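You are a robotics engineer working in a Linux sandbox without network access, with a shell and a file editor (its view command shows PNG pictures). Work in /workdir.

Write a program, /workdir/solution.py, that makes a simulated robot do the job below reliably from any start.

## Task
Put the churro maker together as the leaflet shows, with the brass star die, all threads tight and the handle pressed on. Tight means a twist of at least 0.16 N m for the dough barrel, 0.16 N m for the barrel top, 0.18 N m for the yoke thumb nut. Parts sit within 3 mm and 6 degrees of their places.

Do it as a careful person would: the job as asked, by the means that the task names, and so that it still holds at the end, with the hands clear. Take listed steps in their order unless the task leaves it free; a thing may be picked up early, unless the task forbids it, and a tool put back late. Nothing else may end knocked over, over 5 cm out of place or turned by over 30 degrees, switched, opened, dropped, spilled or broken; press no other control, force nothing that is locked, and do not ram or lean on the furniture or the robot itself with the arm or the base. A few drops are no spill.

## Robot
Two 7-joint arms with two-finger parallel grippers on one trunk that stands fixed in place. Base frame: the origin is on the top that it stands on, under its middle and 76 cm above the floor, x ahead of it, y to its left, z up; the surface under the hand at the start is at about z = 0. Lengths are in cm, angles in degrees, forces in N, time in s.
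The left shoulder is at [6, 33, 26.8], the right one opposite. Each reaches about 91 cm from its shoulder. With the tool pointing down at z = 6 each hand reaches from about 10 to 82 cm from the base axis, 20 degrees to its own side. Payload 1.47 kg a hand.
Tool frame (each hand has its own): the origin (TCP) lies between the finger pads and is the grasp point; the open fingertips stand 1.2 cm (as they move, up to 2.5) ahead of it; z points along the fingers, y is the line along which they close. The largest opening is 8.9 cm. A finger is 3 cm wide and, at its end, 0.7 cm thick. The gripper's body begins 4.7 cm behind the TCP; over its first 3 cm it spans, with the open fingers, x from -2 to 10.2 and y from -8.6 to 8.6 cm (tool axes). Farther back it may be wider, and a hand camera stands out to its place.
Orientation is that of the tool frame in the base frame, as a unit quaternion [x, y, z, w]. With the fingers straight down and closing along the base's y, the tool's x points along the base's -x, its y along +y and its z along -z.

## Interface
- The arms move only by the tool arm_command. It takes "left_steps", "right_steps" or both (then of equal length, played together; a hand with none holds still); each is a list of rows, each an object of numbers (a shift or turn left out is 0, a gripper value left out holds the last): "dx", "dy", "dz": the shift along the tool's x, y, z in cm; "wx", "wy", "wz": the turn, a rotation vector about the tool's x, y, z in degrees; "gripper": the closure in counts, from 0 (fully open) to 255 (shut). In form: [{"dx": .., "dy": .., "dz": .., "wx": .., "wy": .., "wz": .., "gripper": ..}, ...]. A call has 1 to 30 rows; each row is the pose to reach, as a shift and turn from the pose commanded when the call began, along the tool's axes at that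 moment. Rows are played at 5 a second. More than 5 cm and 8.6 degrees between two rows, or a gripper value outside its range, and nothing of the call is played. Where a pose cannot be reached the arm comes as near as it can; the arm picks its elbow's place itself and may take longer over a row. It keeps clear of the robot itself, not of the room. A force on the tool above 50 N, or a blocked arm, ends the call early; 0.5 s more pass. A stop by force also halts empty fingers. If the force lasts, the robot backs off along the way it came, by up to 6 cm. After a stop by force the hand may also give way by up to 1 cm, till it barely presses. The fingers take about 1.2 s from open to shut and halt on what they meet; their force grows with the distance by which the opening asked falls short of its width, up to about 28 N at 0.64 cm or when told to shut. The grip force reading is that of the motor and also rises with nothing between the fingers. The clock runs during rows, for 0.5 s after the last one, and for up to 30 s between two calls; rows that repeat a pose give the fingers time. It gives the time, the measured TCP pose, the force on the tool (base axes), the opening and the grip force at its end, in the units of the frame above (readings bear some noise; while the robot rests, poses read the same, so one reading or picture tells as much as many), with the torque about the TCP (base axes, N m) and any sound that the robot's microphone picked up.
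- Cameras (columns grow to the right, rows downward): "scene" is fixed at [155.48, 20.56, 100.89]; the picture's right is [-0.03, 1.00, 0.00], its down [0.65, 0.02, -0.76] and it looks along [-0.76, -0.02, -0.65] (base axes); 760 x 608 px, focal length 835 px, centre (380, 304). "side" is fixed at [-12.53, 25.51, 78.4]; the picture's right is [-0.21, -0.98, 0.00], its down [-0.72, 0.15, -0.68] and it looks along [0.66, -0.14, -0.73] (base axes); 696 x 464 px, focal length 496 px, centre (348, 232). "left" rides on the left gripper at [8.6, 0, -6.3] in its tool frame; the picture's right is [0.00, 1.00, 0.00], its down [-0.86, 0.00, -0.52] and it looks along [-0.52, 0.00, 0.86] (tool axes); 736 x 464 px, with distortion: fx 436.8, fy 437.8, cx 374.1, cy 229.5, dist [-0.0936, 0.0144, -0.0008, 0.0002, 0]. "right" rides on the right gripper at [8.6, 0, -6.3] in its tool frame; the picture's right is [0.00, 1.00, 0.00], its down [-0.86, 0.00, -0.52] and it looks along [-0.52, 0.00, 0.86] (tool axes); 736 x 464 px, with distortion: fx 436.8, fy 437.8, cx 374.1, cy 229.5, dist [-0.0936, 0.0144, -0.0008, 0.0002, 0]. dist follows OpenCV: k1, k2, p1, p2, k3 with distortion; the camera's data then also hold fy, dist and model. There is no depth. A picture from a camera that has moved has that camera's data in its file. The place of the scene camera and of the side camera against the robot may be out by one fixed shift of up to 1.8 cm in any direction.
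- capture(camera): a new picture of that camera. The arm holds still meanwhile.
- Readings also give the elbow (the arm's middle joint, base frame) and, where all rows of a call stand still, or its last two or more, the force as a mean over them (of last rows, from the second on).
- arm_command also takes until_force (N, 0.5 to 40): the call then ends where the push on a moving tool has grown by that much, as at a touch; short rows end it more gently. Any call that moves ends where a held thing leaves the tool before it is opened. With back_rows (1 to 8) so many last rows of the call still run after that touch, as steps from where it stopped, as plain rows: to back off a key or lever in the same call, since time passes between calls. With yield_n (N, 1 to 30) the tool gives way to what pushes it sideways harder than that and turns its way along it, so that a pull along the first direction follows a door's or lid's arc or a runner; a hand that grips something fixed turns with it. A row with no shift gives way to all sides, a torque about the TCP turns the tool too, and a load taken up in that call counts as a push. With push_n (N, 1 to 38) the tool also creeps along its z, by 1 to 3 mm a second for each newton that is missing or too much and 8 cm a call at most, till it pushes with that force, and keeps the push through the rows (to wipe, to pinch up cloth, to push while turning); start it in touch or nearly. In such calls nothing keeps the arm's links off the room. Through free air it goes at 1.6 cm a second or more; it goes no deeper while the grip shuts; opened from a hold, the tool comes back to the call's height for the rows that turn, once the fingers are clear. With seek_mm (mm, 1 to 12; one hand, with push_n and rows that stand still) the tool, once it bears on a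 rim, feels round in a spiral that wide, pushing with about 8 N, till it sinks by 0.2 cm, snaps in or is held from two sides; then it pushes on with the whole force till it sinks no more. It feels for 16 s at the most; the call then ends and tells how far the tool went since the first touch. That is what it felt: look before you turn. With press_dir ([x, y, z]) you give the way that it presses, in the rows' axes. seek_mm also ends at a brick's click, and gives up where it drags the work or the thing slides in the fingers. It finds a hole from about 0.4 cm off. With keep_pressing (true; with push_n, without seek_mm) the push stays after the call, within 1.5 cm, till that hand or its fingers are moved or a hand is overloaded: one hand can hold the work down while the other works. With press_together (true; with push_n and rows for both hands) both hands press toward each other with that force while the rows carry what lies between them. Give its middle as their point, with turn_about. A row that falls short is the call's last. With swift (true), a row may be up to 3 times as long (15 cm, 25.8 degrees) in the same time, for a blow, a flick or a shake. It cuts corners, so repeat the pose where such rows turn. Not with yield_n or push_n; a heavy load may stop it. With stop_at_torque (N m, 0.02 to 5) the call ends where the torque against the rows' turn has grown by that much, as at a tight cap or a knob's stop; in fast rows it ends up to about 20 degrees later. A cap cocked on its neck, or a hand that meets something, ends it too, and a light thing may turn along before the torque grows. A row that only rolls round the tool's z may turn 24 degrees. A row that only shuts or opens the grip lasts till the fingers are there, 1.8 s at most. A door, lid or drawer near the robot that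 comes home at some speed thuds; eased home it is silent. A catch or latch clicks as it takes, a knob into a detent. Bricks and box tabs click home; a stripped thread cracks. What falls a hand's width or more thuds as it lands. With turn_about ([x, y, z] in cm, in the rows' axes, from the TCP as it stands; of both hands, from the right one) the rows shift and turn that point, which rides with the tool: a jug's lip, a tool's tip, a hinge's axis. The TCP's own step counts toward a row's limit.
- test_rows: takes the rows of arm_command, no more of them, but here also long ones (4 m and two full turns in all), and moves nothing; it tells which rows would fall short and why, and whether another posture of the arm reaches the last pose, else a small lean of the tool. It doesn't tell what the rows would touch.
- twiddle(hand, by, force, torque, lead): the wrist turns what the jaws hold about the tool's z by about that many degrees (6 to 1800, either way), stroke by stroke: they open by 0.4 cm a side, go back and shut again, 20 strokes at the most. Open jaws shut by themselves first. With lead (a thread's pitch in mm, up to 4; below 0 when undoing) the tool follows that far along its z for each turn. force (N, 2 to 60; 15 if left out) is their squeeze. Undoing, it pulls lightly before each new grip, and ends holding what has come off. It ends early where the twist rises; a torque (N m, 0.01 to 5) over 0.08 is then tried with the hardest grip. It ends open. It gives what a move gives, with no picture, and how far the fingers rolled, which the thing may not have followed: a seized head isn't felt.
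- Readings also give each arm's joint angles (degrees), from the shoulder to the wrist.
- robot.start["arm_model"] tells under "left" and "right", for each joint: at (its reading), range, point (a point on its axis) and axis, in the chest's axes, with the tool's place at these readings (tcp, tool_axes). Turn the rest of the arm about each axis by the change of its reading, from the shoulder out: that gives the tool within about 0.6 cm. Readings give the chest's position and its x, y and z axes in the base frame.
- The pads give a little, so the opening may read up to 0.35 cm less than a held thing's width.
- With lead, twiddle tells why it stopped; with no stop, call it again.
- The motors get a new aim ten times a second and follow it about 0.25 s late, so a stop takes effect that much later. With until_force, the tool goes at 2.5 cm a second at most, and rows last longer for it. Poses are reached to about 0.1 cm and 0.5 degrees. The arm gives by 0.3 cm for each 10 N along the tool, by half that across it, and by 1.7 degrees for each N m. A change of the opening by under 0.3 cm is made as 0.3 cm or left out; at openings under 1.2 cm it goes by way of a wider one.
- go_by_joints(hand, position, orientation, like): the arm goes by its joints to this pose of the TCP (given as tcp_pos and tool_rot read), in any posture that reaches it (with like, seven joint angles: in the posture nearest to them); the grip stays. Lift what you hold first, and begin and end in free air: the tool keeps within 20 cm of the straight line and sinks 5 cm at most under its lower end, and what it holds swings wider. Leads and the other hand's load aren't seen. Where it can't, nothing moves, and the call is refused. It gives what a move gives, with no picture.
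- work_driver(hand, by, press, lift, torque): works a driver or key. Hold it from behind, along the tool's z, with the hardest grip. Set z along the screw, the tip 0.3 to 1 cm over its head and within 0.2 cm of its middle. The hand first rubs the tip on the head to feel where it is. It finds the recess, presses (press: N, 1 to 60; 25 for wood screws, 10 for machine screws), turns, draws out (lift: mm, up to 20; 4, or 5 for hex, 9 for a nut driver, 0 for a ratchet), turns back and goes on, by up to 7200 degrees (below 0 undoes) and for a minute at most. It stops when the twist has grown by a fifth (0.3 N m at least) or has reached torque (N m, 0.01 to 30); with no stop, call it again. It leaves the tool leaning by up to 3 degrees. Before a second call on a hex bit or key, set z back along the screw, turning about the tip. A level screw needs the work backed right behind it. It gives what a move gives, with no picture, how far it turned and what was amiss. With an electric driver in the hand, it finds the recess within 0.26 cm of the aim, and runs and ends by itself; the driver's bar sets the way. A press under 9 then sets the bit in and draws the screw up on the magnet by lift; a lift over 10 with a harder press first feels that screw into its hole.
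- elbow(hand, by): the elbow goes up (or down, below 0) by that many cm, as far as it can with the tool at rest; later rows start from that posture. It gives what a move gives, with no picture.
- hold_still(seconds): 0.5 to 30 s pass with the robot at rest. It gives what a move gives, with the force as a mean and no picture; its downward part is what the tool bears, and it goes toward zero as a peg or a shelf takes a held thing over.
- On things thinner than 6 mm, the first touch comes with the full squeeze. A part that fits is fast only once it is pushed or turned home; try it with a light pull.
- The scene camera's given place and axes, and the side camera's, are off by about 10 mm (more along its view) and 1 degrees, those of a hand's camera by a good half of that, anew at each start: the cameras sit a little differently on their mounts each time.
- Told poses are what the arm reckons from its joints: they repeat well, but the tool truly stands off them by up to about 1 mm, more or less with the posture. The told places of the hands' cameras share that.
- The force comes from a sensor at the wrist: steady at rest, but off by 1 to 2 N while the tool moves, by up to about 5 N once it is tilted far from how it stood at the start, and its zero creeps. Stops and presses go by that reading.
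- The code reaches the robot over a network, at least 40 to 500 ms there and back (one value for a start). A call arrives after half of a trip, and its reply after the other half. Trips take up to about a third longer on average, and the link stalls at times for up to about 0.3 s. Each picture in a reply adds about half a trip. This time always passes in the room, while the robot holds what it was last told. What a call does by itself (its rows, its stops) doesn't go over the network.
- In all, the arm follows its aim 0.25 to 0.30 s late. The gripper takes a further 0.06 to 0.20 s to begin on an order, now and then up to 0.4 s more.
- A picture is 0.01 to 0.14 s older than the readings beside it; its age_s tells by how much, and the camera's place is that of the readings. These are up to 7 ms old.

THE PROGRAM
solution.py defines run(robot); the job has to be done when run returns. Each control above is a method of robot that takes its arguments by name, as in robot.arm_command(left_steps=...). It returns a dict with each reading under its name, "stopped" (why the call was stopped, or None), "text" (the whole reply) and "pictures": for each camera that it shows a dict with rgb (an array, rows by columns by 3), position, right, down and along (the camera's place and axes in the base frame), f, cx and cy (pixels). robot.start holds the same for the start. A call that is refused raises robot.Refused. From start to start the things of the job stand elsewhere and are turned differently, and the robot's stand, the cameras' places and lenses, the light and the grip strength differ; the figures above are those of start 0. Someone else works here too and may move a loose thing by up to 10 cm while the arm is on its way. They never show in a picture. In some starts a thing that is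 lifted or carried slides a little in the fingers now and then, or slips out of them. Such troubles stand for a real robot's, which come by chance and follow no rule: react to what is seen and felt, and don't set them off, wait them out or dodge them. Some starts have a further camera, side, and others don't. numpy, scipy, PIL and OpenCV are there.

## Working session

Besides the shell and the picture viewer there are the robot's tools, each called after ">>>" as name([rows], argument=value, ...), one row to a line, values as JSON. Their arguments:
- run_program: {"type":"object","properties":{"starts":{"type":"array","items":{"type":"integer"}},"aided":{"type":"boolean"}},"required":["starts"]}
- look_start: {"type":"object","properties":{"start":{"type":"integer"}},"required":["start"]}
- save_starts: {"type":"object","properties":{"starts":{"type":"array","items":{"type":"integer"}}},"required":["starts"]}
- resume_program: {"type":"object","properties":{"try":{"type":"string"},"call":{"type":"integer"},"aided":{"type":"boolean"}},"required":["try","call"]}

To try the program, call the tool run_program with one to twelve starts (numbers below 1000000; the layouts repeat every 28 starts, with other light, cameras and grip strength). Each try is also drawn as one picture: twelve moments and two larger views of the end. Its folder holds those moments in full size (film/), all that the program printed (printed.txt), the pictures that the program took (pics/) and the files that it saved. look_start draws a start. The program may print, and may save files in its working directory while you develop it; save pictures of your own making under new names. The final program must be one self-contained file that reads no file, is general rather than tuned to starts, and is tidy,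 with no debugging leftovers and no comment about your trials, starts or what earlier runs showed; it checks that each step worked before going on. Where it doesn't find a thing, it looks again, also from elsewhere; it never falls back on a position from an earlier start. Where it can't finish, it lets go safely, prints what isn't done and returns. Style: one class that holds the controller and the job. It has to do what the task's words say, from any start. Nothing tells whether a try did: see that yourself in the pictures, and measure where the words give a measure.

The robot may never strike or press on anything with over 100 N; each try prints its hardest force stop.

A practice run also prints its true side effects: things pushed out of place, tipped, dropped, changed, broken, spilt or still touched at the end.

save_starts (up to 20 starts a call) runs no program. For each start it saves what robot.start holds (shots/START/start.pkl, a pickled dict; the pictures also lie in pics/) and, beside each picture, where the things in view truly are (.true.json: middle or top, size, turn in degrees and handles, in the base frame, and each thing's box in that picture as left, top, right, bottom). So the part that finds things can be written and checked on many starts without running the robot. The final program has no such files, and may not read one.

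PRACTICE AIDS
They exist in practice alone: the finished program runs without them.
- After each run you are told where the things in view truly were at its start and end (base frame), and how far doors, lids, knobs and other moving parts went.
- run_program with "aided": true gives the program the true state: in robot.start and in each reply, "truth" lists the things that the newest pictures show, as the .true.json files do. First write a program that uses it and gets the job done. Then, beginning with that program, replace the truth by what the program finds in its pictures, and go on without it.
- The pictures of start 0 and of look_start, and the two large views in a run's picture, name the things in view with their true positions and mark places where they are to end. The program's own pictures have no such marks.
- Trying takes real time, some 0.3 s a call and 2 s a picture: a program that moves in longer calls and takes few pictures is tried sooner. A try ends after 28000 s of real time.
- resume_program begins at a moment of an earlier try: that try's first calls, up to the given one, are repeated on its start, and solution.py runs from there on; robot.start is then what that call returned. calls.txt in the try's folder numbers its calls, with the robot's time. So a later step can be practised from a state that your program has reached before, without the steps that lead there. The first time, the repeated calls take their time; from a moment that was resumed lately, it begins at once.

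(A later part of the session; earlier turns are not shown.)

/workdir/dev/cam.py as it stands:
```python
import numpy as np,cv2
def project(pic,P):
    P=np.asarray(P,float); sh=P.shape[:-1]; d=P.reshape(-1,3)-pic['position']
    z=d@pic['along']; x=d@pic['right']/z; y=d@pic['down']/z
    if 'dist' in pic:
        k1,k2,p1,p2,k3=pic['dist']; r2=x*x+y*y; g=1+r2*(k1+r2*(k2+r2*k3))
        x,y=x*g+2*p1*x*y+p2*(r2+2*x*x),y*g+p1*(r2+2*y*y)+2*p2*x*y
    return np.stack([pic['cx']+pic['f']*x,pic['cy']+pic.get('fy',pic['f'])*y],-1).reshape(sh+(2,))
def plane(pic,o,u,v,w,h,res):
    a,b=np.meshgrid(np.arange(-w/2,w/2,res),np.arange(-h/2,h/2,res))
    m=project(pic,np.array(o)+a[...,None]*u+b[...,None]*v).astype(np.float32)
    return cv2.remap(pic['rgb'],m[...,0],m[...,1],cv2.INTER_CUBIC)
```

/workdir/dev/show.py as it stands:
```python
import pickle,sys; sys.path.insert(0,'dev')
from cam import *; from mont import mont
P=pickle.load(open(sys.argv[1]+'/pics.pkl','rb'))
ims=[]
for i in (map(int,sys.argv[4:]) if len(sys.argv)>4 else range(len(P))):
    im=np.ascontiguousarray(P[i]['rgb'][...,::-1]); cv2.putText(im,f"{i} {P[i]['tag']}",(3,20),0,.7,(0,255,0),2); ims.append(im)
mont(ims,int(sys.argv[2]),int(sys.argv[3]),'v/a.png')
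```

>>> run_program(starts=[11,20], aided=true)

```text
start 11: the program ran to its end; ended at 211 s after 110 calls; force stops 0; side effects: none; picture: runs/007_start11/film.png
truly, at the start (base frame, cm): churro maker stand middle [51.0, 26.1, 4.4], turned 45.0 degrees; drip saucer middle [35.5, 9.5, 1.7], turned 48.0 degrees; two-armed yoke middle [16.3, 9.9, 1.8], turned 52.0 degrees; star die middle [34.1, -6.1, 2.5], turned 88.0 degrees; die gasket middle [28.8, 2.1, 1.9], turned 48.0 degrees; dough plunger middle [72.3, 45.6, 8.2], turned 33.0 degrees; yoke thumb nut middle [69.5, 32.9, 2.0], turned 48.0 degrees; yoke thumb nut middle [79.8, 41.5, 2.0], turned 101.0 degrees; dough barrel middle [55.4, 48.7, 6.4], turned 48.0 degrees; barrel top middle [62.9, 42.0, 2.0], turned 48.0 degrees; cross handle middle [71.2, 53.1, 2.0], turned 140.0 degrees; churro maker leaflet middle [29.4, 55.1, 13.3], turned 41.0 degrees; plain die middle [43.0, 2.9, 2.6], turned 48.0 degrees; churro die board middle [31.4, 6.5, 1.2], turned 48.0 degrees
truly, at the end (base frame, cm): churro maker stand middle [51.0, 26.1, 4.4], turned 45.0 degrees; drip saucer middle [35.5, 9.5, 1.7], turned 48.0 degrees; two-armed yoke middle [16.7, 9.5, 1.8], turned 51.0 degrees; star die middle [51.5, 25.3, 3.4], turned 166.0 degrees; die gasket middle [48.3, 26.9, 2.5], turned 10.0 degrees; dough plunger middle [44.9, 31.9, 2.3], turned 64.0 degrees; yoke thumb nut middle [69.5, 32.9, 2.0], turned 48.0 degrees; yoke thumb nut middle [79.8, 41.5, 2.0], turned 101.0 degrees; dough barrel middle [55.8, 48.6, 6.4], turned 39.0 degrees; barrel top middle [52.7, 24.5, 4.6], turned -139.0 degrees; cross handle middle [68.3, 42.4, 2.0], turned 170.0 degrees; plain die middle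 [43.0, 2.9, 2.6], turned 48.0 degrees; churro barrel board middle [65.9, 45.4, 0.7], turned 48.0 degrees; churro maker leaflet middle [29.4, 55.1, 13.3], turned 41.0 degrees
ip shut on nothing
pic 27 top tw [('dough plunger', [44.9, 31.9, 2.3], 64.0, 105), ('dough barrel', [55.8, 48.6, 6.4], 39.0, 0), ('barrel top', [52.7, 24.5, 4.6], -139.0, 44)]
    [50.99, 26.11, 33.03] F [-0.4, -0.1, 0.0] T [0.01, -0.07, 0.01] w 0.0 22.7 t 169.7 rt 278 | 
pic 28 top set []
handle
no ik [np.float64(71.2), np.float64(53.1), 31]
pic 29 over cross handle []
    [71.24, 53.14, 12.64] F [-0.6, -0.4, 0.1] T [0.06, -0.1, 0.02] w 4.17 0.2 t 174.4 rt 286 | 
pic 30 pre cross handle []
    [71.19, 53.1, 3.75] F [-0.5, -0.2, 0.0] T [0.04, -0.08, 0.02] w 4.17 0.1 t 176.9 rt 290 | 
    [71.2, 53.1, 3.75] F [-0.4, -0.1, 0.2] T [0.02, -0.07, 0.02] w 2.21 27.8 t 178.4 rt 292 | 
    [71.01, 53.13, 25.85] F [-0.3, 0.0, -0.3] T [0.01, -0.05, 0.02] w 2.21 27.6 t 181.2 rt 297 | left hand out of reach, approached as far as the arm can: row 9 (row 9: the arm is stretched; short by 2.4 cm and 0.0 degrees)
go left [51.  26.1 32. ] [  7.  -5.   2. 107.   0.  78.  54.] [-7.3, 34.7, -1.0, 55.1, 1.1, 89.6, -19.3] [68.52, 41.42, 31.12] stopped (left hand): the held thing left the tool; the commanded pose is now the measured one 183.2
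    [50.89, 26.75, 27.13] F [0.0, -0.3, 0.0] T [0.05, -0.02, 0.02] w 0.0 20.3 t 185.9 rt 303 | 
pic 31 handle held [('dough plunger', [44.9, 31.9, 2.3], 64.0, 105), ('cross handle', [68.3, 42.4, 2.0], 170.0, 0)]
    [51.08, 26.09, 23.88] F [-0.2, -0.2, 0.2] T [0.04, -0.03, 0.02] w 0.0 20.1 t 190.7 rt 309 | 
pic 32 handle held [('dough plunger', [44.9, 31.9, 2.3], 64.0, 105), ('cross handle', [68.3, 42.4, 2.0], 170.0, 0)]
    [51.07, 26.1, 21.89] F [-0.2, -0.2, 0.2] T [0.05, -0.03, 0.02] w 0.0 20.6 t 195.7 rt 315 | 
pic 33 handle held [('dough plunger', [44.9, 31.9, 2.3], 64.0, 105), ('cross handle', [68.3, 42.4, 2.0], 170.0, 0)]
    [51.03, 26.13, 20.09] F [-0.4, 0.0, -0.2] T [0.01, -0.06, 0.01] w 0.0 20.0 t 200.7 rt 322 | 
pic 34 handle held [('dough plunger', [44.9, 31.9, 2.3], 64.0, 105), ('cross handle', [68.3, 42.4, 2.0], 170.0, 0)]
    [51.06, 26.09, 18.11] F [-0.4, -0.3, 0.2] T [0.06, -0.07, 0.02] w 0.0 20.4 t 205.7 rt 328 | 
pic 35 handle held [('dough plunger', [44.9, 31.9, 2.3], 64.0, 105), ('cross handle', [68.3, 42.4, 2.0], 170.0, 0)]
    [51.06, 26.08, 18.11] F [-0.6, -0.2, 0.3] T [0.04, -0.09, 0.02] w 4.0 0.0 t 208.0 rt 331 | 
    [50.92, 26.13, 36.07] F [-0.3, -0.4, 0.0] T [0.08, -0.05, 0.01] w 4.0 0.0 t 210.2 rt 333 | 
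pic 36 end [('dough plunger', [44.9, 31.9, 2.3], 64.0, 105), ('cross handle', [68.3, 42.4, 2.0], 170.0, 0)]

start 20: the program ran to its end; ended at 152 s after 96 calls; force stops 0; side effects: none; picture: runs/007_start20/film.png
truly, at the start (base frame, cm): churro maker stand middle [49.0, 26.0, 4.4], turned 54.0 degrees; drip saucer middle [35.9, 8.2, 1.7], turned 48.0 degrees; two-armed yoke middle [17.7, 12.1, 1.8], turned -152.0 degrees; star die middle [27.2, -8.6, 1.6], turned -172.0 degrees; die gasket middle [29.2, 0.8, 1.9], turned 48.0 degrees; dough plunger middle [71.5, 35.7, 8.2], turned -123.0 degrees; yoke thumb nut middle [73.5, 30.3, 2.0], turned 146.0 degrees; yoke thumb nut middle [68.1, 59.9, 1.1], turned 176.0 degrees; dough barrel middle [56.3, 47.0, 6.4], turned 48.0 degrees; barrel top middle [66.7, 41.1, 2.0], turned -38.0 degrees; cross handle middle [79.1, 49.3, 1.6], turned -15.0 degrees; plain die middle [43.3, 1.4, 2.6], turned 48.0 degrees; churro maker leaflet middle [28.2, 54.4, 13.3], turned 42.0 degrees; churro die board middle [31.8, 5.1, 1.2], turned 48.0 degrees; churro barrel board middle [66.8, 43.6, 0.7], turned 48.0 degrees
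truly, at the end (base frame, cm): churro maker stand middle [49.0, 26.0, 4.4], turned 54.0 degrees; drip saucer middle [35.9, 8.2, 1.7], turned 48.0 degrees; two-armed yoke middle [17.7, 12.1, 1.8], turned -152.0 degrees; star die middle [27.2, -8.6, 1.6], turned -172.0 degrees; die gasket middle [29.2, 0.8, 1.9], turned 48.0 degrees; dough plunger middle [71.5, 35.9, 8.2], turned -116.0 degrees; yoke thumb nut middle [73.4, 30.2, 2.0], turned 174.0 degrees; yoke thumb nut middle [68.1, 59.9, 1.1], turned 176.0 degrees; dough barrel middle [56.3, 47.0, 6.4], turned 48.0 degrees; barrel top middle [66.5, 41.1, 2.0], turned -38.0 degrees; cross handle middle [79.1, 49.3, 1.6], turned -15.0 degrees; churro barrel board middle [66.8, 43.6, 0.7], turned 48.0 degrees; plain die middle [43.3, 1.4, 2.6], turned 48.0 degrees; churro maker leaflet middle [28.2, 54.4, 13.3], turned 42.0 degrees; churro die board middle [31.8, 5.1, 1.2], turned 48.0 degrees
 now lies on the row's line, as far along as the tool got
pic 23 nut held [('yoke thumb nut', [73.4, 30.2, 2.0], 174.0, 0), ('yoke thumb nut', [68.1, 59.9, 1.1], 176.0, 0)]
    [52.67, 31.05, 11.07] F [0.1, -0.9, 1.5] T [-0.01, -0.03, 0.0] w 0.0 17.1 t 129.6 rt 247 | 
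[-10.5, 9.1, 13.1, 127.0, -2.9, 44.1, -139.6] [40.0, -320.0]
    [52.64, 31.05, 11.04] F [0.1, -0.2, 0.1] T [0.04, 0.01, 0.01] w 3.6 0.1 t 131.0 rt 249 | 
    [52.66, 31.09, 10.98] F [-0.1, -0.1, 0.1] T [0.02, -0.02, 0.0] w 3.6 0.1 t 134.2 rt 251 | 
    [52.67, 31.05, 11.06] F [-0.1, -0.5, 1.9] T [0.01, 0.0, 0.0] w 0.0 21.7 t 135.9 rt 254 | 
pic 24 nut [('yoke thumb nut', [73.4, 30.2, 2.0], 174.0, 0), ('yoke thumb nut', [68.1, 59.9, 1.1], 176.0, 0)]
    [52.65, 31.06, 11.06] F [0.0, 0.0, 0.8] T [-0.02, 0.0, 0.0] w 0.0 22.5 t 137.6 rt 257 | stopped in row 2 (left hand): the held thing left the tool; the commanded pose is now the measured one
[8.9, 9.0, -6.6, 126.9, 1.4, 44.3, 102.4] [280.0, -70.0]
    [52.65, 31.06, 11.06] F [0.1, 0.1, 0.1] T [0.0, 0.01, 0.0] w 3.6 0.0 t 139.1 rt 259 | 
    [52.68, 31.02, 11.09] F [-0.1, -0.1, 0.1] T [0.02, -0.02, 0.0] w 3.6 0.1 t 142.4 rt 264 | left hand out of reach, approached as far as the arm can: row 6 (row 6: joint 7 at its end (1 is at the shoulder); short by 0.0 cm and 23.0 degrees)
    [52.69, 31.07, 11.15] F [0.1, -0.2, 1.4] T [0.0, -0.01, 0.0] w 0.0 21.7 t 143.9 rt 266 | 
pic 25 nut [('yoke thumb nut', [73.4, 30.2, 2.0], 174.0, 0), ('yoke thumb nut', [68.1, 59.9, 1.1], 176.0, 0)]
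    [52.66, 31.11, 11.15] F [0.0, 0.3, 0.7] T [0.0, 0.0, 0.0] w 0.0 23.3 t 145.7 rt 270 | stopped in row 3 (left hand): the held thing left the tool; the commanded pose is now the measured one
[72.7, 93.4, -105.2, 119.9, 85.1, 104.9, 126.3] [300.0, -40.0]
    [52.66, 31.11, 11.15] F [0.1, 0.0, -0.2] T [0.0, 0.0, -0.01] w 3.6 0.1 t 147.2 rt 271 | 
    [52.68, 31.1, 11.16] F [-0.2, -0.1, 0.0] T [0.01, -0.04, 0.0] w 3.6 0.0 t 148.6 rt 273 | left hand out of reach, approached as far as the arm can: row 3 (row 3: joint 7 at its end (1 is at the shoulder); short by 0.0 cm and 23.0 degrees)
    [52.68, 31.1, 11.15] F [0.0, -0.2, 0.2] T [0.04, -0.01, 0.0] w 0.0 22.6 t 150.3 rt 275 | 
pic 26 nut [('yoke thumb nut', [73.4, 30.2, 2.0], 174.0, 0), ('yoke thumb nut', [68.1, 59.9, 1.1], 176.0, 0)]
    [52.68, 31.1, 11.15] F [-0.1, 0.0, 0.2] T [0.0, -0.02, 0.0] w 3.6 0.0 t 152.0 rt 279 | 
row 1 steps farther than a row can; nothing moved
row 1 steps farther than a row can; nothing moved
```

```bash
cd /workdir; ls -la --time-style=full-iso runs/*_start{11,20}/{solution.py,printed.txt}; cat runs/007*/printed.txt | sed 's/stopped in row \([0-9]*\) (left hand): the force on the tool changed.*/TOUCH \1/' | grep -v '^go\|\[\]$' | cut -c1-230
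```

```text
-rw-r--r-- 1 agent agent  8002 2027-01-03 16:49:15.040145635 +0000 runs/006_start11/printed.txt
-rw-r--r-- 1 agent agent 10862 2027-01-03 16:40:24.475258001 +0000 runs/006_start11/solution.py
-rw-r--r-- 1 agent agent 10630 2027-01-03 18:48:29.716487674 +0000 runs/007_start11/printed.txt
-rw-r--r-- 1 agent agent 14988 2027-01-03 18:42:54.717593139 +0000 runs/007_start11/solution.py
-rw-r--r-- 1 agent agent 10274 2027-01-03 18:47:33.476208271 +0000 runs/007_start20/printed.txt
-rw-r--r-- 1 agent agent 14988 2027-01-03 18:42:53.349949581 +0000 runs/007_start20/solution.py
die first, to draw the mover
    [16.24, 9.9, 12.28] F [-0.2, 0.0, 0.0] T [0.0, -0.03, 0.01] w 7.81 0.1 t 8.7 rt 14 | 
    [16.36, 9.83, 3.17] F [0.1, 0.1, -0.1] T [-0.01, 0.03, 0.0] w 7.81 0.0 t 11.0 rt 17 | 
    [16.35, 9.86, 3.2] F [-0.1, -0.1, 0.1] T [0.02, 0.0, 0.0] w 5.8 27.5 t 13.2 rt 21 | 
    [16.35, 9.87, 26.05] F [0.1, 0.3, 0.0] T [-0.04, 0.01, 0.0] w 4.45 1.3 t 15.9 rt 26 | heard: thud / stopped in row 9 (left hand): the held thing left the tool; the commanded pose is now the measured one
    [50.93, 26.06, 11.63] F [-0.2, 0.1, -0.1] T [-0.01, -0.03, 0.0] w 0.0 22.5 t 19.7 rt 32 | 
    [50.95, 26.12, 8.28] F [-0.3, 0.1, 0.0] T [0.0, -0.03, 0.0] w 0.0 22.3 t 22.5 rt 35 | 
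    [50.99, 26.08, 8.32] F [-0.1, 0.1, -0.1] T [-0.01, -0.01, -0.01] w 7.0 0.1 t 24.6 rt 37 | 
    [51.0, 26.12, 19.99] F [-0.1, 0.1, -0.5] T [0.0, -0.02, 0.0] w 7.0 0.1 t 26.3 rt 38 | 
pic 2 yoke set [('churro maker stand', [51.0, 26.1, 4.4], 45.0, 0), ('two-armed yoke', [16.7, 9.5, 1.8], 51.0, 0)]
die
    [34.04, -6.13, 14.13] F [-0.1, 0.1, -0.2] T [-0.02, -0.01, 0.0] w 6.41 0.1 t 32.3 rt 46 | 
    [34.04, -6.13, 5.17] F [-0.1, 0.1, 0.1] T [-0.02, -0.01, 0.0] w 6.41 0.0 t 34.7 rt 50 | 
    [34.02, -6.11, 5.16] F [0.1, -0.1, -0.1] T [-0.02, 0.02, 0.0] w 4.4 27.4 t 36.8 rt 53 | 
    [34.12, -6.14, 26.05] F [0.1, -0.1, -2.0] T [0.02, 0.01, 0.0] w 4.4 27.3 t 39.2 rt 57 | 
    [51.04, 26.06, 12.94] F [0.3, -0.1, -1.9] T [0.02, 0.05, 0.0] w 4.4 27.8 t 42.5 rt 62 | 
pic 5 die held [('star die', [51.0, 26.1, 10.3], 163.0, 3)]
    [50.99, 26.13, 9.74] F [0.2, 0.2, -1.9] T [-0.03, 0.03, 0.0] w 4.4 26.8 t 45.5 rt 67 | 
    [51.01, 26.12, 9.75] F [-0.3, -0.2, 0.0] T [0.03, -0.04, 0.0] w 5.6 0.1 t 46.9 rt 70 | 
    [50.91, 26.09, 20.07] F [-0.1, -0.2, -0.2] T [0.03, -0.02, 0.0] w 5.6 0.1 t 48.6 rt 73 | 
pic 6 die set [('star die', [51.5, 25.5, 3.4], 161.0, 47)]
gasket
    [28.86, 2.19, 12.64] F [-0.1, 0.1, -0.1] T [-0.01, -0.01, 0.01] w 6.41 0.0 t 53.3 rt 81 | 
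    [28.75, 2.11, 3.71] F [-0.2, -0.3, -0.2] T [0.04, -0.03, 0.0] w 6.41 0.0 t 55.8 rt 84 | 
    [28.75, 2.09, 3.75] F [-0.2, -0.1, 0.5] T [-0.01, -0.01, 0.01] w 4.17 1.0 t 57.3 rt 87 | 
    [28.82, 2.18, 25.99] F [0.0, 0.0, -0.2] T [0.0, 0.0, 0.0] w 4.12 0.6 t 59.9 rt 93 | 
    [50.98, 26.02, 11.93] F [-0.1, 0.1, -0.1] T [-0.01, -0.01, 0.0] w 4.12 0.6 t 63.4 rt 102 | 
pic 9 gasket held [('die gasket', [51.1, 26.1, 10.1], 123.0, 1)]
    [51.02, 26.1, 10.74] F [-0.1, 0.0, -0.1] T [0.0, -0.02, 0.0] w 4.17 0.5 t 66.2 rt 107 | 
pic 10 gasket held [('die gasket', [51.1, 26.2, 8.9], 123.0, 0)]
    [51.02, 26.09, 10.75] F [-0.2, -0.2, -0.1] T [0.04, -0.03, 0.01] w 5.63 0.1 t 67.9 rt 112 | 
    [50.98, 26.05, 19.99] F [-0.1, 0.1, -0.3] T [-0.02, -0.03, 0.0] w 5.63 0.1 t 69.7 rt 115 | 
pic 11 gasket set [('die gasket', [47.6, 28.3, 2.3], -23.0, 173)]
barrel
    [55.31, 48.66, 20.13] F [-0.5, 0.1, -0.3] T [-0.01, -0.06, 0.0] w 6.83 0.1 t 74.7 rt 125 | 
    [55.4, 48.7, 11.22] F [0.1, -0.1, 0.0] T [0.01, 0.02, 0.01] w 6.83 0.0 t 77.1 rt 128 | 
    [55.43, 48.76, 11.23] F [-1.1, -0.4, 0.4] T [-0.01, 0.02, 0.01] w 4.68 27.9 t 79.2 rt 132 | 
    [55.32, 48.75, 29.78] F [-0.3, 0.1, -0.2] T [-0.01, -0.05, 0.0] w 1.01 1.2 t 81.4 rt 136 | heard: thud / stopped in row 8 (left hand): the held thing left the tool; the commanded pose is now the measured one
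    [50.99, 26.08, 20.3] F [-0.1, 0.1, -0.2] T [-0.02, -0.01, 0.01] w 0.0 20.9 t 85.8 rt 142 | 
pic 14 barrel held [('dough barrel', [55.8, 48.6, 6.4], 39.0, 0)]
    [51.04, 26.08, 17.26] F [0.1, 0.0, -0.1] T [0.0, 0.01, 0.01] w 0.0 21.0 t 89.4 rt 148 | 
pic 15 barrel held [('dough barrel', [55.8, 48.6, 6.4], 39.0, 0)]
    [51.05, 26.08, 17.28] F [0.0, -0.1, 0.0] T [0.01, -0.01, 0.01] w 0.0 21.2 t 92.0 rt 154 | fingers rolled: 0.0 / strokes: 0 / stopped: the jaws are shut, and hold nothing
pic 16 barrel tw [('churro maker stand', [51.0, 26.1, 4.4], 45.0, 0), ('die gasket', [47.6, 28.3, 2.3], -23.0, 173), ('dough barrel', [55.8, 48.6, 6.4], 39.0, 0)]
    [50.9, 26.16, 30.07] F [-0.1, 0.0, 0.0] T [0.0, -0.01, 0.0] w 0.0 20.1 t 94.5 rt 159 | 
plunger
no ik [np.float64(72.3), np.float64(45.6), 36]
    [72.31, 45.64, 20.63] F [-0.1, 0.1, 0.0] T [-0.02, -0.03, 0.0] w 4.0 0.0 t 99.5 rt 166 | 
    [72.32, 45.46, 14.89] F [0.1, -0.1, -0.1] T [0.01, 0.01, 0.0] w 4.0 0.0 t 101.7 rt 170 | 
    [72.3, 45.48, 14.85] F [-0.2, -0.2, -0.1] T [0.03, 0.01, 0.0] w 1.2 27.4 t 103.5 rt 174 | 
    [72.23, 45.59, 27.26] F [-0.4, -0.2, -1.5] T [0.02, -0.07, 0.01] w 1.2 27.9 t 105.4 rt 179 | left hand out of reach, approached as far as the arm can: row 5 (row 5: the arm is stretched; short by 0.8 cm and 0.0 degrees)
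    [50.98, 26.09, 33.52] F [0.1, -0.1, -1.2] T [0.01, 0.02, 0.01] w 1.2 27.5 t 109.3 rt 185 | 
pic 20 plunger held [('dough plunger', [51.0, 26.1, 26.9], 23.0, 0)]
    [51.02, 26.18, 27.89] F [-0.4, 0.0, -1.5] T [0.01, -0.06, 0.01] w 1.2 28.5 t 113.7 rt 192 | 
    [51.04, 26.09, 21.35] F [-0.3, 0.3, -1.2] T [-0.04, -0.04, 0.01] w 1.2 28.3 t 117.4 rt 200 | 
pic 21 plunger held [('dough plunger', [51.0, 26.1, 14.8], 23.0, 1)]
    [51.05, 26.09, 21.38] F [-0.2, 0.4, -0.1] T [-0.04, -0.02, 0.01] w 4.0 0.1 t 119.2 rt 203 | 
    [50.96, 26.17, 33.05] F [-0.3, 0.0, 0.0] T [0.0, -0.04, 0.01] w 4.0 0.1 t 121.1 rt 206 | 
pic 22 plunger set [('dough plunger', [44.9, 31.9, 2.3], 64.0, 105)]
top
    [62.85, 42.13, 12.37] F [-0.4, 0.1, 0.1] T [-0.01, -0.06, 0.01] w 7.59 0.0 t 127.4 rt 214 | 
    [62.85, 42.03, 3.3] F [-0.3, 0.0, 0.2] T [0.01, -0.05, 0.02] w 7.59 0.1 t 129.8 rt 217 | 
    [62.79, 41.99, 3.36] F [-0.5, -0.2, 0.2] T [0.03, -0.05, 0.01] w 5.57 28.0 t 132.2 rt 222 | 
    [62.9, 42.08, 30.96] F [-0.2, 0.2, -0.5] T [-0.03, -0.02, 0.01] w 5.57 27.2 t 135.2 rt 227 | 
    [50.91, 26.06, 27.08] F [0.2, 0.0, -0.6] T [-0.01, 0.03, 0.02] w 5.49 26.2 t 138.9 rt 233 | 
pic 25 top held [('barrel top', [51.0, 26.1, 25.8], 34.0, 0)]
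    [50.95, 26.07, 19.48] F [-0.3, -0.1, -0.5] T [0.01, -0.05, 0.02] w 5.49 26.1 t 145.1 rt 245 | 
pic 26 top held [('barrel top', [51.0, 26.0, 18.1], 34.0, 0)]
    [50.96, 26.0, 19.11] F [-0.3, -0.2, 0.1] T [0.03, -0.05, 0.02] w 0.0 22.5 t 167.3 rt 273 | fingers rolled: 160.0 / strokes: 2 / stopped: the grip shut on nothing
pic 27 top tw [('dough plunger', [44.9, 31.9, 2.3], 64.0, 105), ('dough barrel', [55.8, 48.6, 6.4], 39.0, 0), ('barrel top', [52.7, 24.5, 4.6], -139.0, 44)]
    [50.99, 26.11, 33.03] F [-0.4, -0.1, 0.0] T [0.01, -0.07, 0.01] w 0.0 22.7 t 169.7 rt 278 | 
handle
no ik [np.float64(71.2), np.float64(53.1), 31]
    [71.24, 53.14, 12.64] F [-0.6, -0.4, 0.1] T [0.06, -0.1, 0.02] w 4.17 0.2 t 174.4 rt 286 | 
    [71.19, 53.1, 3.75] F [-0.5, -0.2, 0.0] T [0.04, -0.08, 0.02] w 4.17 0.1 t 176.9 rt 290 | 
    [71.2, 53.1, 3.75] F [-0.4, -0.1, 0.2] T [0.02, -0.07, 0.02] w 2.21 27.8 t 178.4 rt 292 | 
    [71.01, 53.13, 25.85] F [-0.3, 0.0, -0.3] T [0.01, -0.05, 0.02] w 2.21 27.6 t 181.2 rt 297 | left hand out of reach, approached as far as the arm can: row 9 (row 9: the arm is stretched; short by 2.4 cm and 0.0 degrees)
    [50.89, 26.75, 27.13] F [0.0, -0.3, 0.0] T [0.05, -0.02, 0.02] w 0.0 20.3 t 185.9 rt 303 | 
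pic 31 handle held [('dough plunger', [44.9, 31.9, 2.3], 64.0, 105), ('cross handle', [68.3, 42.4, 2.0], 170.0, 0)]
    [51.08, 26.09, 23.88] F [-0.2, -0.2, 0.2] T [0.04, -0.03, 0.02] w 0.0 20.1 t 190.7 rt 309 | 
pic 32 handle held [('dough plunger', [44.9, 31.9, 2.3], 64.0, 105), ('cross handle', [68.3, 42.4, 2.0], 170.0, 0)]
    [51.07, 26.1, 21.89] F [-0.2, -0.2, 0.2] T [0.05, -0.03, 0.02] w 0.0 20.6 t 195.7 rt 315 | 
pic 33 handle held [('dough plunger', [44.9, 31.9, 2.3], 64.0, 105), ('cross handle', [68.3, 42.4, 2.0], 170.0, 0)]
    [51.03, 26.13, 20.09] F [-0.4, 0.0, -0.2] T [0.01, -0.06, 0.01] w 0.0 20.0 t 200.7 rt 322 | 
pic 34 handle held [('dough plunger', [44.9, 31.9, 2.3], 64.0, 105), ('cross handle', [68.3, 42.4, 2.0], 170.0, 0)]
    [51.06, 26.09, 18.11] F [-0.4, -0.3, 0.2] T [0.06, -0.07, 0.02] w 0.0 20.4 t 205.7 rt 328 | 
pic 35 handle held [('dough plunger', [44.9, 31.9, 2.3], 64.0, 105), ('cross handle', [68.3, 42.4, 2.0], 170.0, 0)]
    [51.06, 26.08, 18.11] F [-0.6, -0.2, 0.3] T [0.04, -0.09, 0.02] w 4.0 0.0 t 208.0 rt 331 | 
    [50.92, 26.13, 36.07] F [-0.3, -0.4, 0.0] T [0.08, -0.05, 0.01] w 4.0 0.0 t 210.2 rt 333 | 
pic 36 end [('dough plunger', [44.9, 31.9, 2.3], 64.0, 105), ('cross handle', [68.3, 42.4, 2.0], 170.0, 0)]
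    [66.82, 41.17, 12.47] F [-0.1, -0.1, 0.1] T [0.01, -0.02, 0.0] w 7.6 0.1 t 6.3 rt 12 | 
    [66.7, 41.15, 3.48] F [0.2, 0.1, 0.0] T [-0.02, 0.02, 0.0] w 7.6 0.0 t 8.5 rt 16 | 
    [66.7, 41.15, 3.52] F [0.1, 0.0, 0.1] T [0.01, -0.01, 0.0] w 5.6 27.6 t 10.5 rt 20 | 
    [66.74, 41.09, 34.0] F [0.1, -0.1, -0.6] T [0.01, 0.01, 0.0] w 5.6 27.6 t 13.6 rt 27 | 
refused it found no way there; nothing moved
refused it found no way there; nothing moved
pic 3 under barrel top 180
pic 4 under barrel top 240
    [66.53, 41.1, 3.52] F [0.1, 0.0, -0.3] T [0.0, 0.01, 0.0] w 5.6 27.3 t 33.9 rt 66 | 
    [66.52, 41.1, 3.56] F [0.2, -0.1, 0.0] T [0.01, 0.01, 0.0] w 7.6 0.0 t 35.2 rt 68 | 
    [66.7, 41.11, 8.55] F [0.2, 0.0, 0.2] T [-0.01, 0.02, 0.0] w 7.6 0.1 t 36.5 rt 69 | 
    [66.73, 41.09, 29.97] F [0.0, 0.0, 0.1] T [0.01, 0.0, 0.0] w 7.6 0.0 t 39.3 rt 73 | 
no ik [np.float64(79.1), np.float64(49.3), 34]
    [75.15, 46.74, 17.97] F [-0.2, -0.3, -0.3] T [0.03, -0.05, 0.0] w 4.2 0.0 t 41.5 rt 78 | left hand out of reach, approached as far as the arm can: row 6 (row 6: the arm is stretched; short by 1.4 cm and 1.0 degrees)
    [75.73, 47.24, 15.21] F [-0.3, 0.0, 0.5] T [0.0, -0.05, 0.0] w 4.2 0.0 t 43.0 rt 81 | left hand out of reach, approached as far as the arm can: row 2 (row 2: the arm is stretched; short by 1.0 cm and 1.0 degrees)
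    [75.74, 47.23, 15.22] F [0.0, 0.0, 0.0] T [0.0, 0.0, 0.0] w 0.0 20.6 t 44.7 rt 83 | 
    [75.69, 47.18, 15.46] F [0.0, 0.0, 0.2] T [-0.01, 0.0, 0.0] w 0.0 20.6 t 45.6 rt 85 | left hand out of reach, approached as far as the arm can: row 1 (row 1: the arm is stretched; short by 2.4 cm and 1.0 degrees)
pic 9 under cross handle 150
pic 10 under cross handle 240
no ik [np.float64(79.1), np.float64(49.3), 30]
    [76.06, 45.99, 7.28] F [0.0, 0.0, 0.5] T [-0.01, 0.0, 0.01] w 0.0 21.1 t 64.0 rt 120 | left hand out of reach, approached as far as the arm can: row 19 (row 19: the arm is stretched; short by 2.8 cm and 4.0 degrees)
    [76.07, 45.96, 7.21] F [-0.2, -0.2, 0.1] T [0.03, -0.04, 0.0] w 4.2 0.1 t 65.9 rt 123 | 
    [76.05, 46.07, 7.31] F [0.0, -0.2, 0.0] T [0.02, 0.0, 0.0] w 4.2 0.1 t 66.9 rt 124 | left hand out of reach, approached as far as the arm can: row 1 (row 1: the arm is stretched; short by 2.3 cm and 0.0 degrees)
    [76.01, 46.19, 8.28] F [-0.1, -0.1, 0.2] T [0.03, -0.02, -0.01] w 4.2 0.0 t 68.2 rt 127 | left hand out of reach, approached as far as the arm can: row 1 (row 1: the arm is stretched; short by 2.0 cm and 0.0 degrees)
no ik [np.float64(71.5), np.float64(35.7), 34]
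    [71.41, 35.72, 23.72] F [-0.2, 0.1, 0.0] T [-0.01, -0.03, 0.0] w 3.0 0.0 t 70.8 rt 131 | 
    [71.44, 35.72, 14.81] F [-0.1, -0.1, 0.0] T [0.01, -0.01, 0.0] w 3.0 0.1 t 72.9 rt 134 | 
    [71.44, 35.73, 14.83] F [-0.1, -0.1, 0.1] T [0.02, -0.01, 0.0] w 1.2 27.7 t 74.4 rt 137 | 
    [71.44, 35.87, 31.23] F [0.0, -0.1, -1.1] T [0.0, -0.01, 0.0] w 1.2 27.9 t 76.8 rt 143 | left hand out of reach, approached as far as the arm can: row 7 (row 7: the arm is stretched; short by 2.8 cm and 0.0 degrees)
pic 15 under dough plunger 300
pic 16 under dough plunger 0
    [71.49, 35.75, 14.82] F [0.1, -0.2, -1.2] T [0.02, 0.0, 0.01] w 1.2 28.4 t 93.7 rt 183 | 
    [71.51, 35.76, 14.89] F [-0.1, -0.1, 0.1] T [0.01, -0.02, 0.0] w 3.0 0.0 t 95.0 rt 185 | 
    [71.47, 35.7, 19.79] F [-0.1, 0.0, 0.2] T [0.01, -0.02, -0.01] w 3.0 0.1 t 96.3 rt 187 | 
    [71.5, 35.73, 29.98] F [-0.4, -0.2, 0.1] T [0.04, -0.06, 0.0] w 3.0 0.0 t 98.3 rt 191 | 
no ik [np.float64(73.5), np.float64(30.3), 34]
    [73.45, 30.23, 13.38] F [0.0, 0.0, 0.0] T [0.0, -0.01, 0.0] w 4.6 0.1 t 100.8 rt 195 | 
    [73.53, 30.28, 4.38] F [-0.1, 0.1, 0.1] T [-0.02, -0.01, 0.0] w 4.6 0.1 t 102.9 rt 199 | 
    [73.56, 30.3, 4.43] F [0.0, 0.5, 0.0] T [-0.01, 0.01, 0.0] w 2.55 28.1 t 104.4 rt 201 | 
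    [73.23, 30.29, 27.73] F [0.1, 0.0, -0.4] T [0.01, 0.0, 0.01] w 2.55 27.9 t 106.8 rt 204 | left hand out of reach, approached as far as the arm can: row 8 (row 8: the arm is stretched; short by 0.4 cm and 0.0 degrees)
refused it found no way there; nothing moved
pic 21 under yoke thumb nut 150
pic 22 under yoke thumb nut 240
no ik [np.float64(73.5), np.float64(30.3), 30]
    [73.29, 30.31, 18.21] F [-0.1, 0.2, 0.1] T [-0.03, -0.02, 0.0] w 0.0 16.7 t 119.5 rt 228 | heard: thud / stopped in row 4 (left hand): the held thing left the tool; the commanded pose is now the measured one
    [73.47, 30.32, 26.05] F [0.0, 0.2, 0.3] T [-0.03, -0.01, 0.0] w 0.0 17.0 t 121.0 rt 230 | 
    [52.63, 30.99, 12.74] F [0.1, -0.1, 0.3] T [0.01, 0.0, 0.0] w 0.0 17.0 t 125.1 rt 238 | 
    [52.68, 31.06, 11.07] F [-0.5, 0.1, 1.2] T [-0.01, 0.04, 0.0] w 0.0 17.2 t 127.4 rt 242 | TOUCH 8
pic 23 nut held [('yoke thumb nut', [73.4, 30.2, 2.0], 174.0, 0), ('yoke thumb nut', [68.1, 59.9, 1.1], 176.0, 0)]
    [52.67, 31.05, 11.07] F [0.1, -0.9, 1.5] T [-0.01, -0.03, 0.0] w 0.0 17.1 t 129.6 rt 247 | 
[-10.5, 9.1, 13.1, 127.0, -2.9, 44.1, -139.6] [40.0, -320.0]
    [52.64, 31.05, 11.04] F [0.1, -0.2, 0.1] T [0.04, 0.01, 0.01] w 3.6 0.1 t 131.0 rt 249 | 
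    [52.66, 31.09, 10.98] F [-0.1, -0.1, 0.1] T [0.02, -0.02, 0.0] w 3.6 0.1 t 134.2 rt 251 | 
    [52.67, 31.05, 11.06] F [-0.1, -0.5, 1.9] T [0.01, 0.0, 0.0] w 0.0 21.7 t 135.9 rt 254 | 
pic 24 nut [('yoke thumb nut', [73.4, 30.2, 2.0], 174.0, 0), ('yoke thumb nut', [68.1, 59.9, 1.1], 176.0, 0)]
    [52.65, 31.06, 11.06] F [0.0, 0.0, 0.8] T [-0.02, 0.0, 0.0] w 0.0 22.5 t 137.6 rt 257 | stopped in row 2 (left hand): the held thing left the tool; the commanded pose is now the measured one
[8.9, 9.0, -6.6, 126.9, 1.4, 44.3, 102.4] [280.0, -70.0]
    [52.65, 31.06, 11.06] F [0.1, 0.1, 0.1] T [0.0, 0.01, 0.0] w 3.6 0.0 t 139.1 rt 259 | 
    [52.68, 31.02, 11.09] F [-0.1, -0.1, 0.1] T [0.02, -0.02, 0.0] w 3.6 0.1 t 142.4 rt 264 | left hand out of reach, approached as far as the arm can: row 6 (row 6: joint 7 at its end (1 is at the shoulder); short by 0.0 cm and 2
    [52.69, 31.07, 11.15] F [0.1, -0.2, 1.4] T [0.0, -0.01, 0.0] w 0.0 21.7 t 143.9 rt 266 | 
pic 25 nut [('yoke thumb nut', [73.4, 30.2, 2.0], 174.0, 0), ('yoke thumb nut', [68.1, 59.9, 1.1], 176.0, 0)]
    [52.66, 31.11, 11.15] F [0.0, 0.3, 0.7] T [0.0, 0.0, 0.0] w 0.0 23.3 t 145.7 rt 270 | stopped in row 3 (left hand): the held thing left the tool; the commanded pose is now the measured one
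[72.7, 93.4, -105.2, 119.9, 85.1, 104.9, 126.3] [300.0, -40.0]
    [52.66, 31.11, 11.15] F [0.1, 0.0, -0.2] T [0.0, 0.0, -0.01] w 3.6 0.1 t 147.2 rt 271 | 
    [52.68, 31.1, 11.16] F [-0.2, -0.1, 0.0] T [0.01, -0.04, 0.0] w 3.6 0.0 t 148.6 rt 273 | left hand out of reach, approached as far as the arm can: row 3 (row 3: joint 7 at its end (1 is at the shoulder); short by 0.0 cm and 23
    [52.68, 31.1, 11.15] F [0.0, -0.2, 0.2] T [0.04, -0.01, 0.0] w 0.0 22.6 t 150.3 rt 275 | 
pic 26 nut [('yoke thumb nut', [73.4, 30.2, 2.0], 174.0, 0), ('yoke thumb nut', [68.1, 59.9, 1.1], 176.0, 0)]
    [52.68, 31.1, 11.15] F [-0.1, 0.0, 0.2] T [0.0, -0.02, 0.0] w 3.6 0.0 t 152.0 rt 279 | 
row 1 steps farther than a row can; nothing moved
row 1 steps farther than a row can; nothing moved
```

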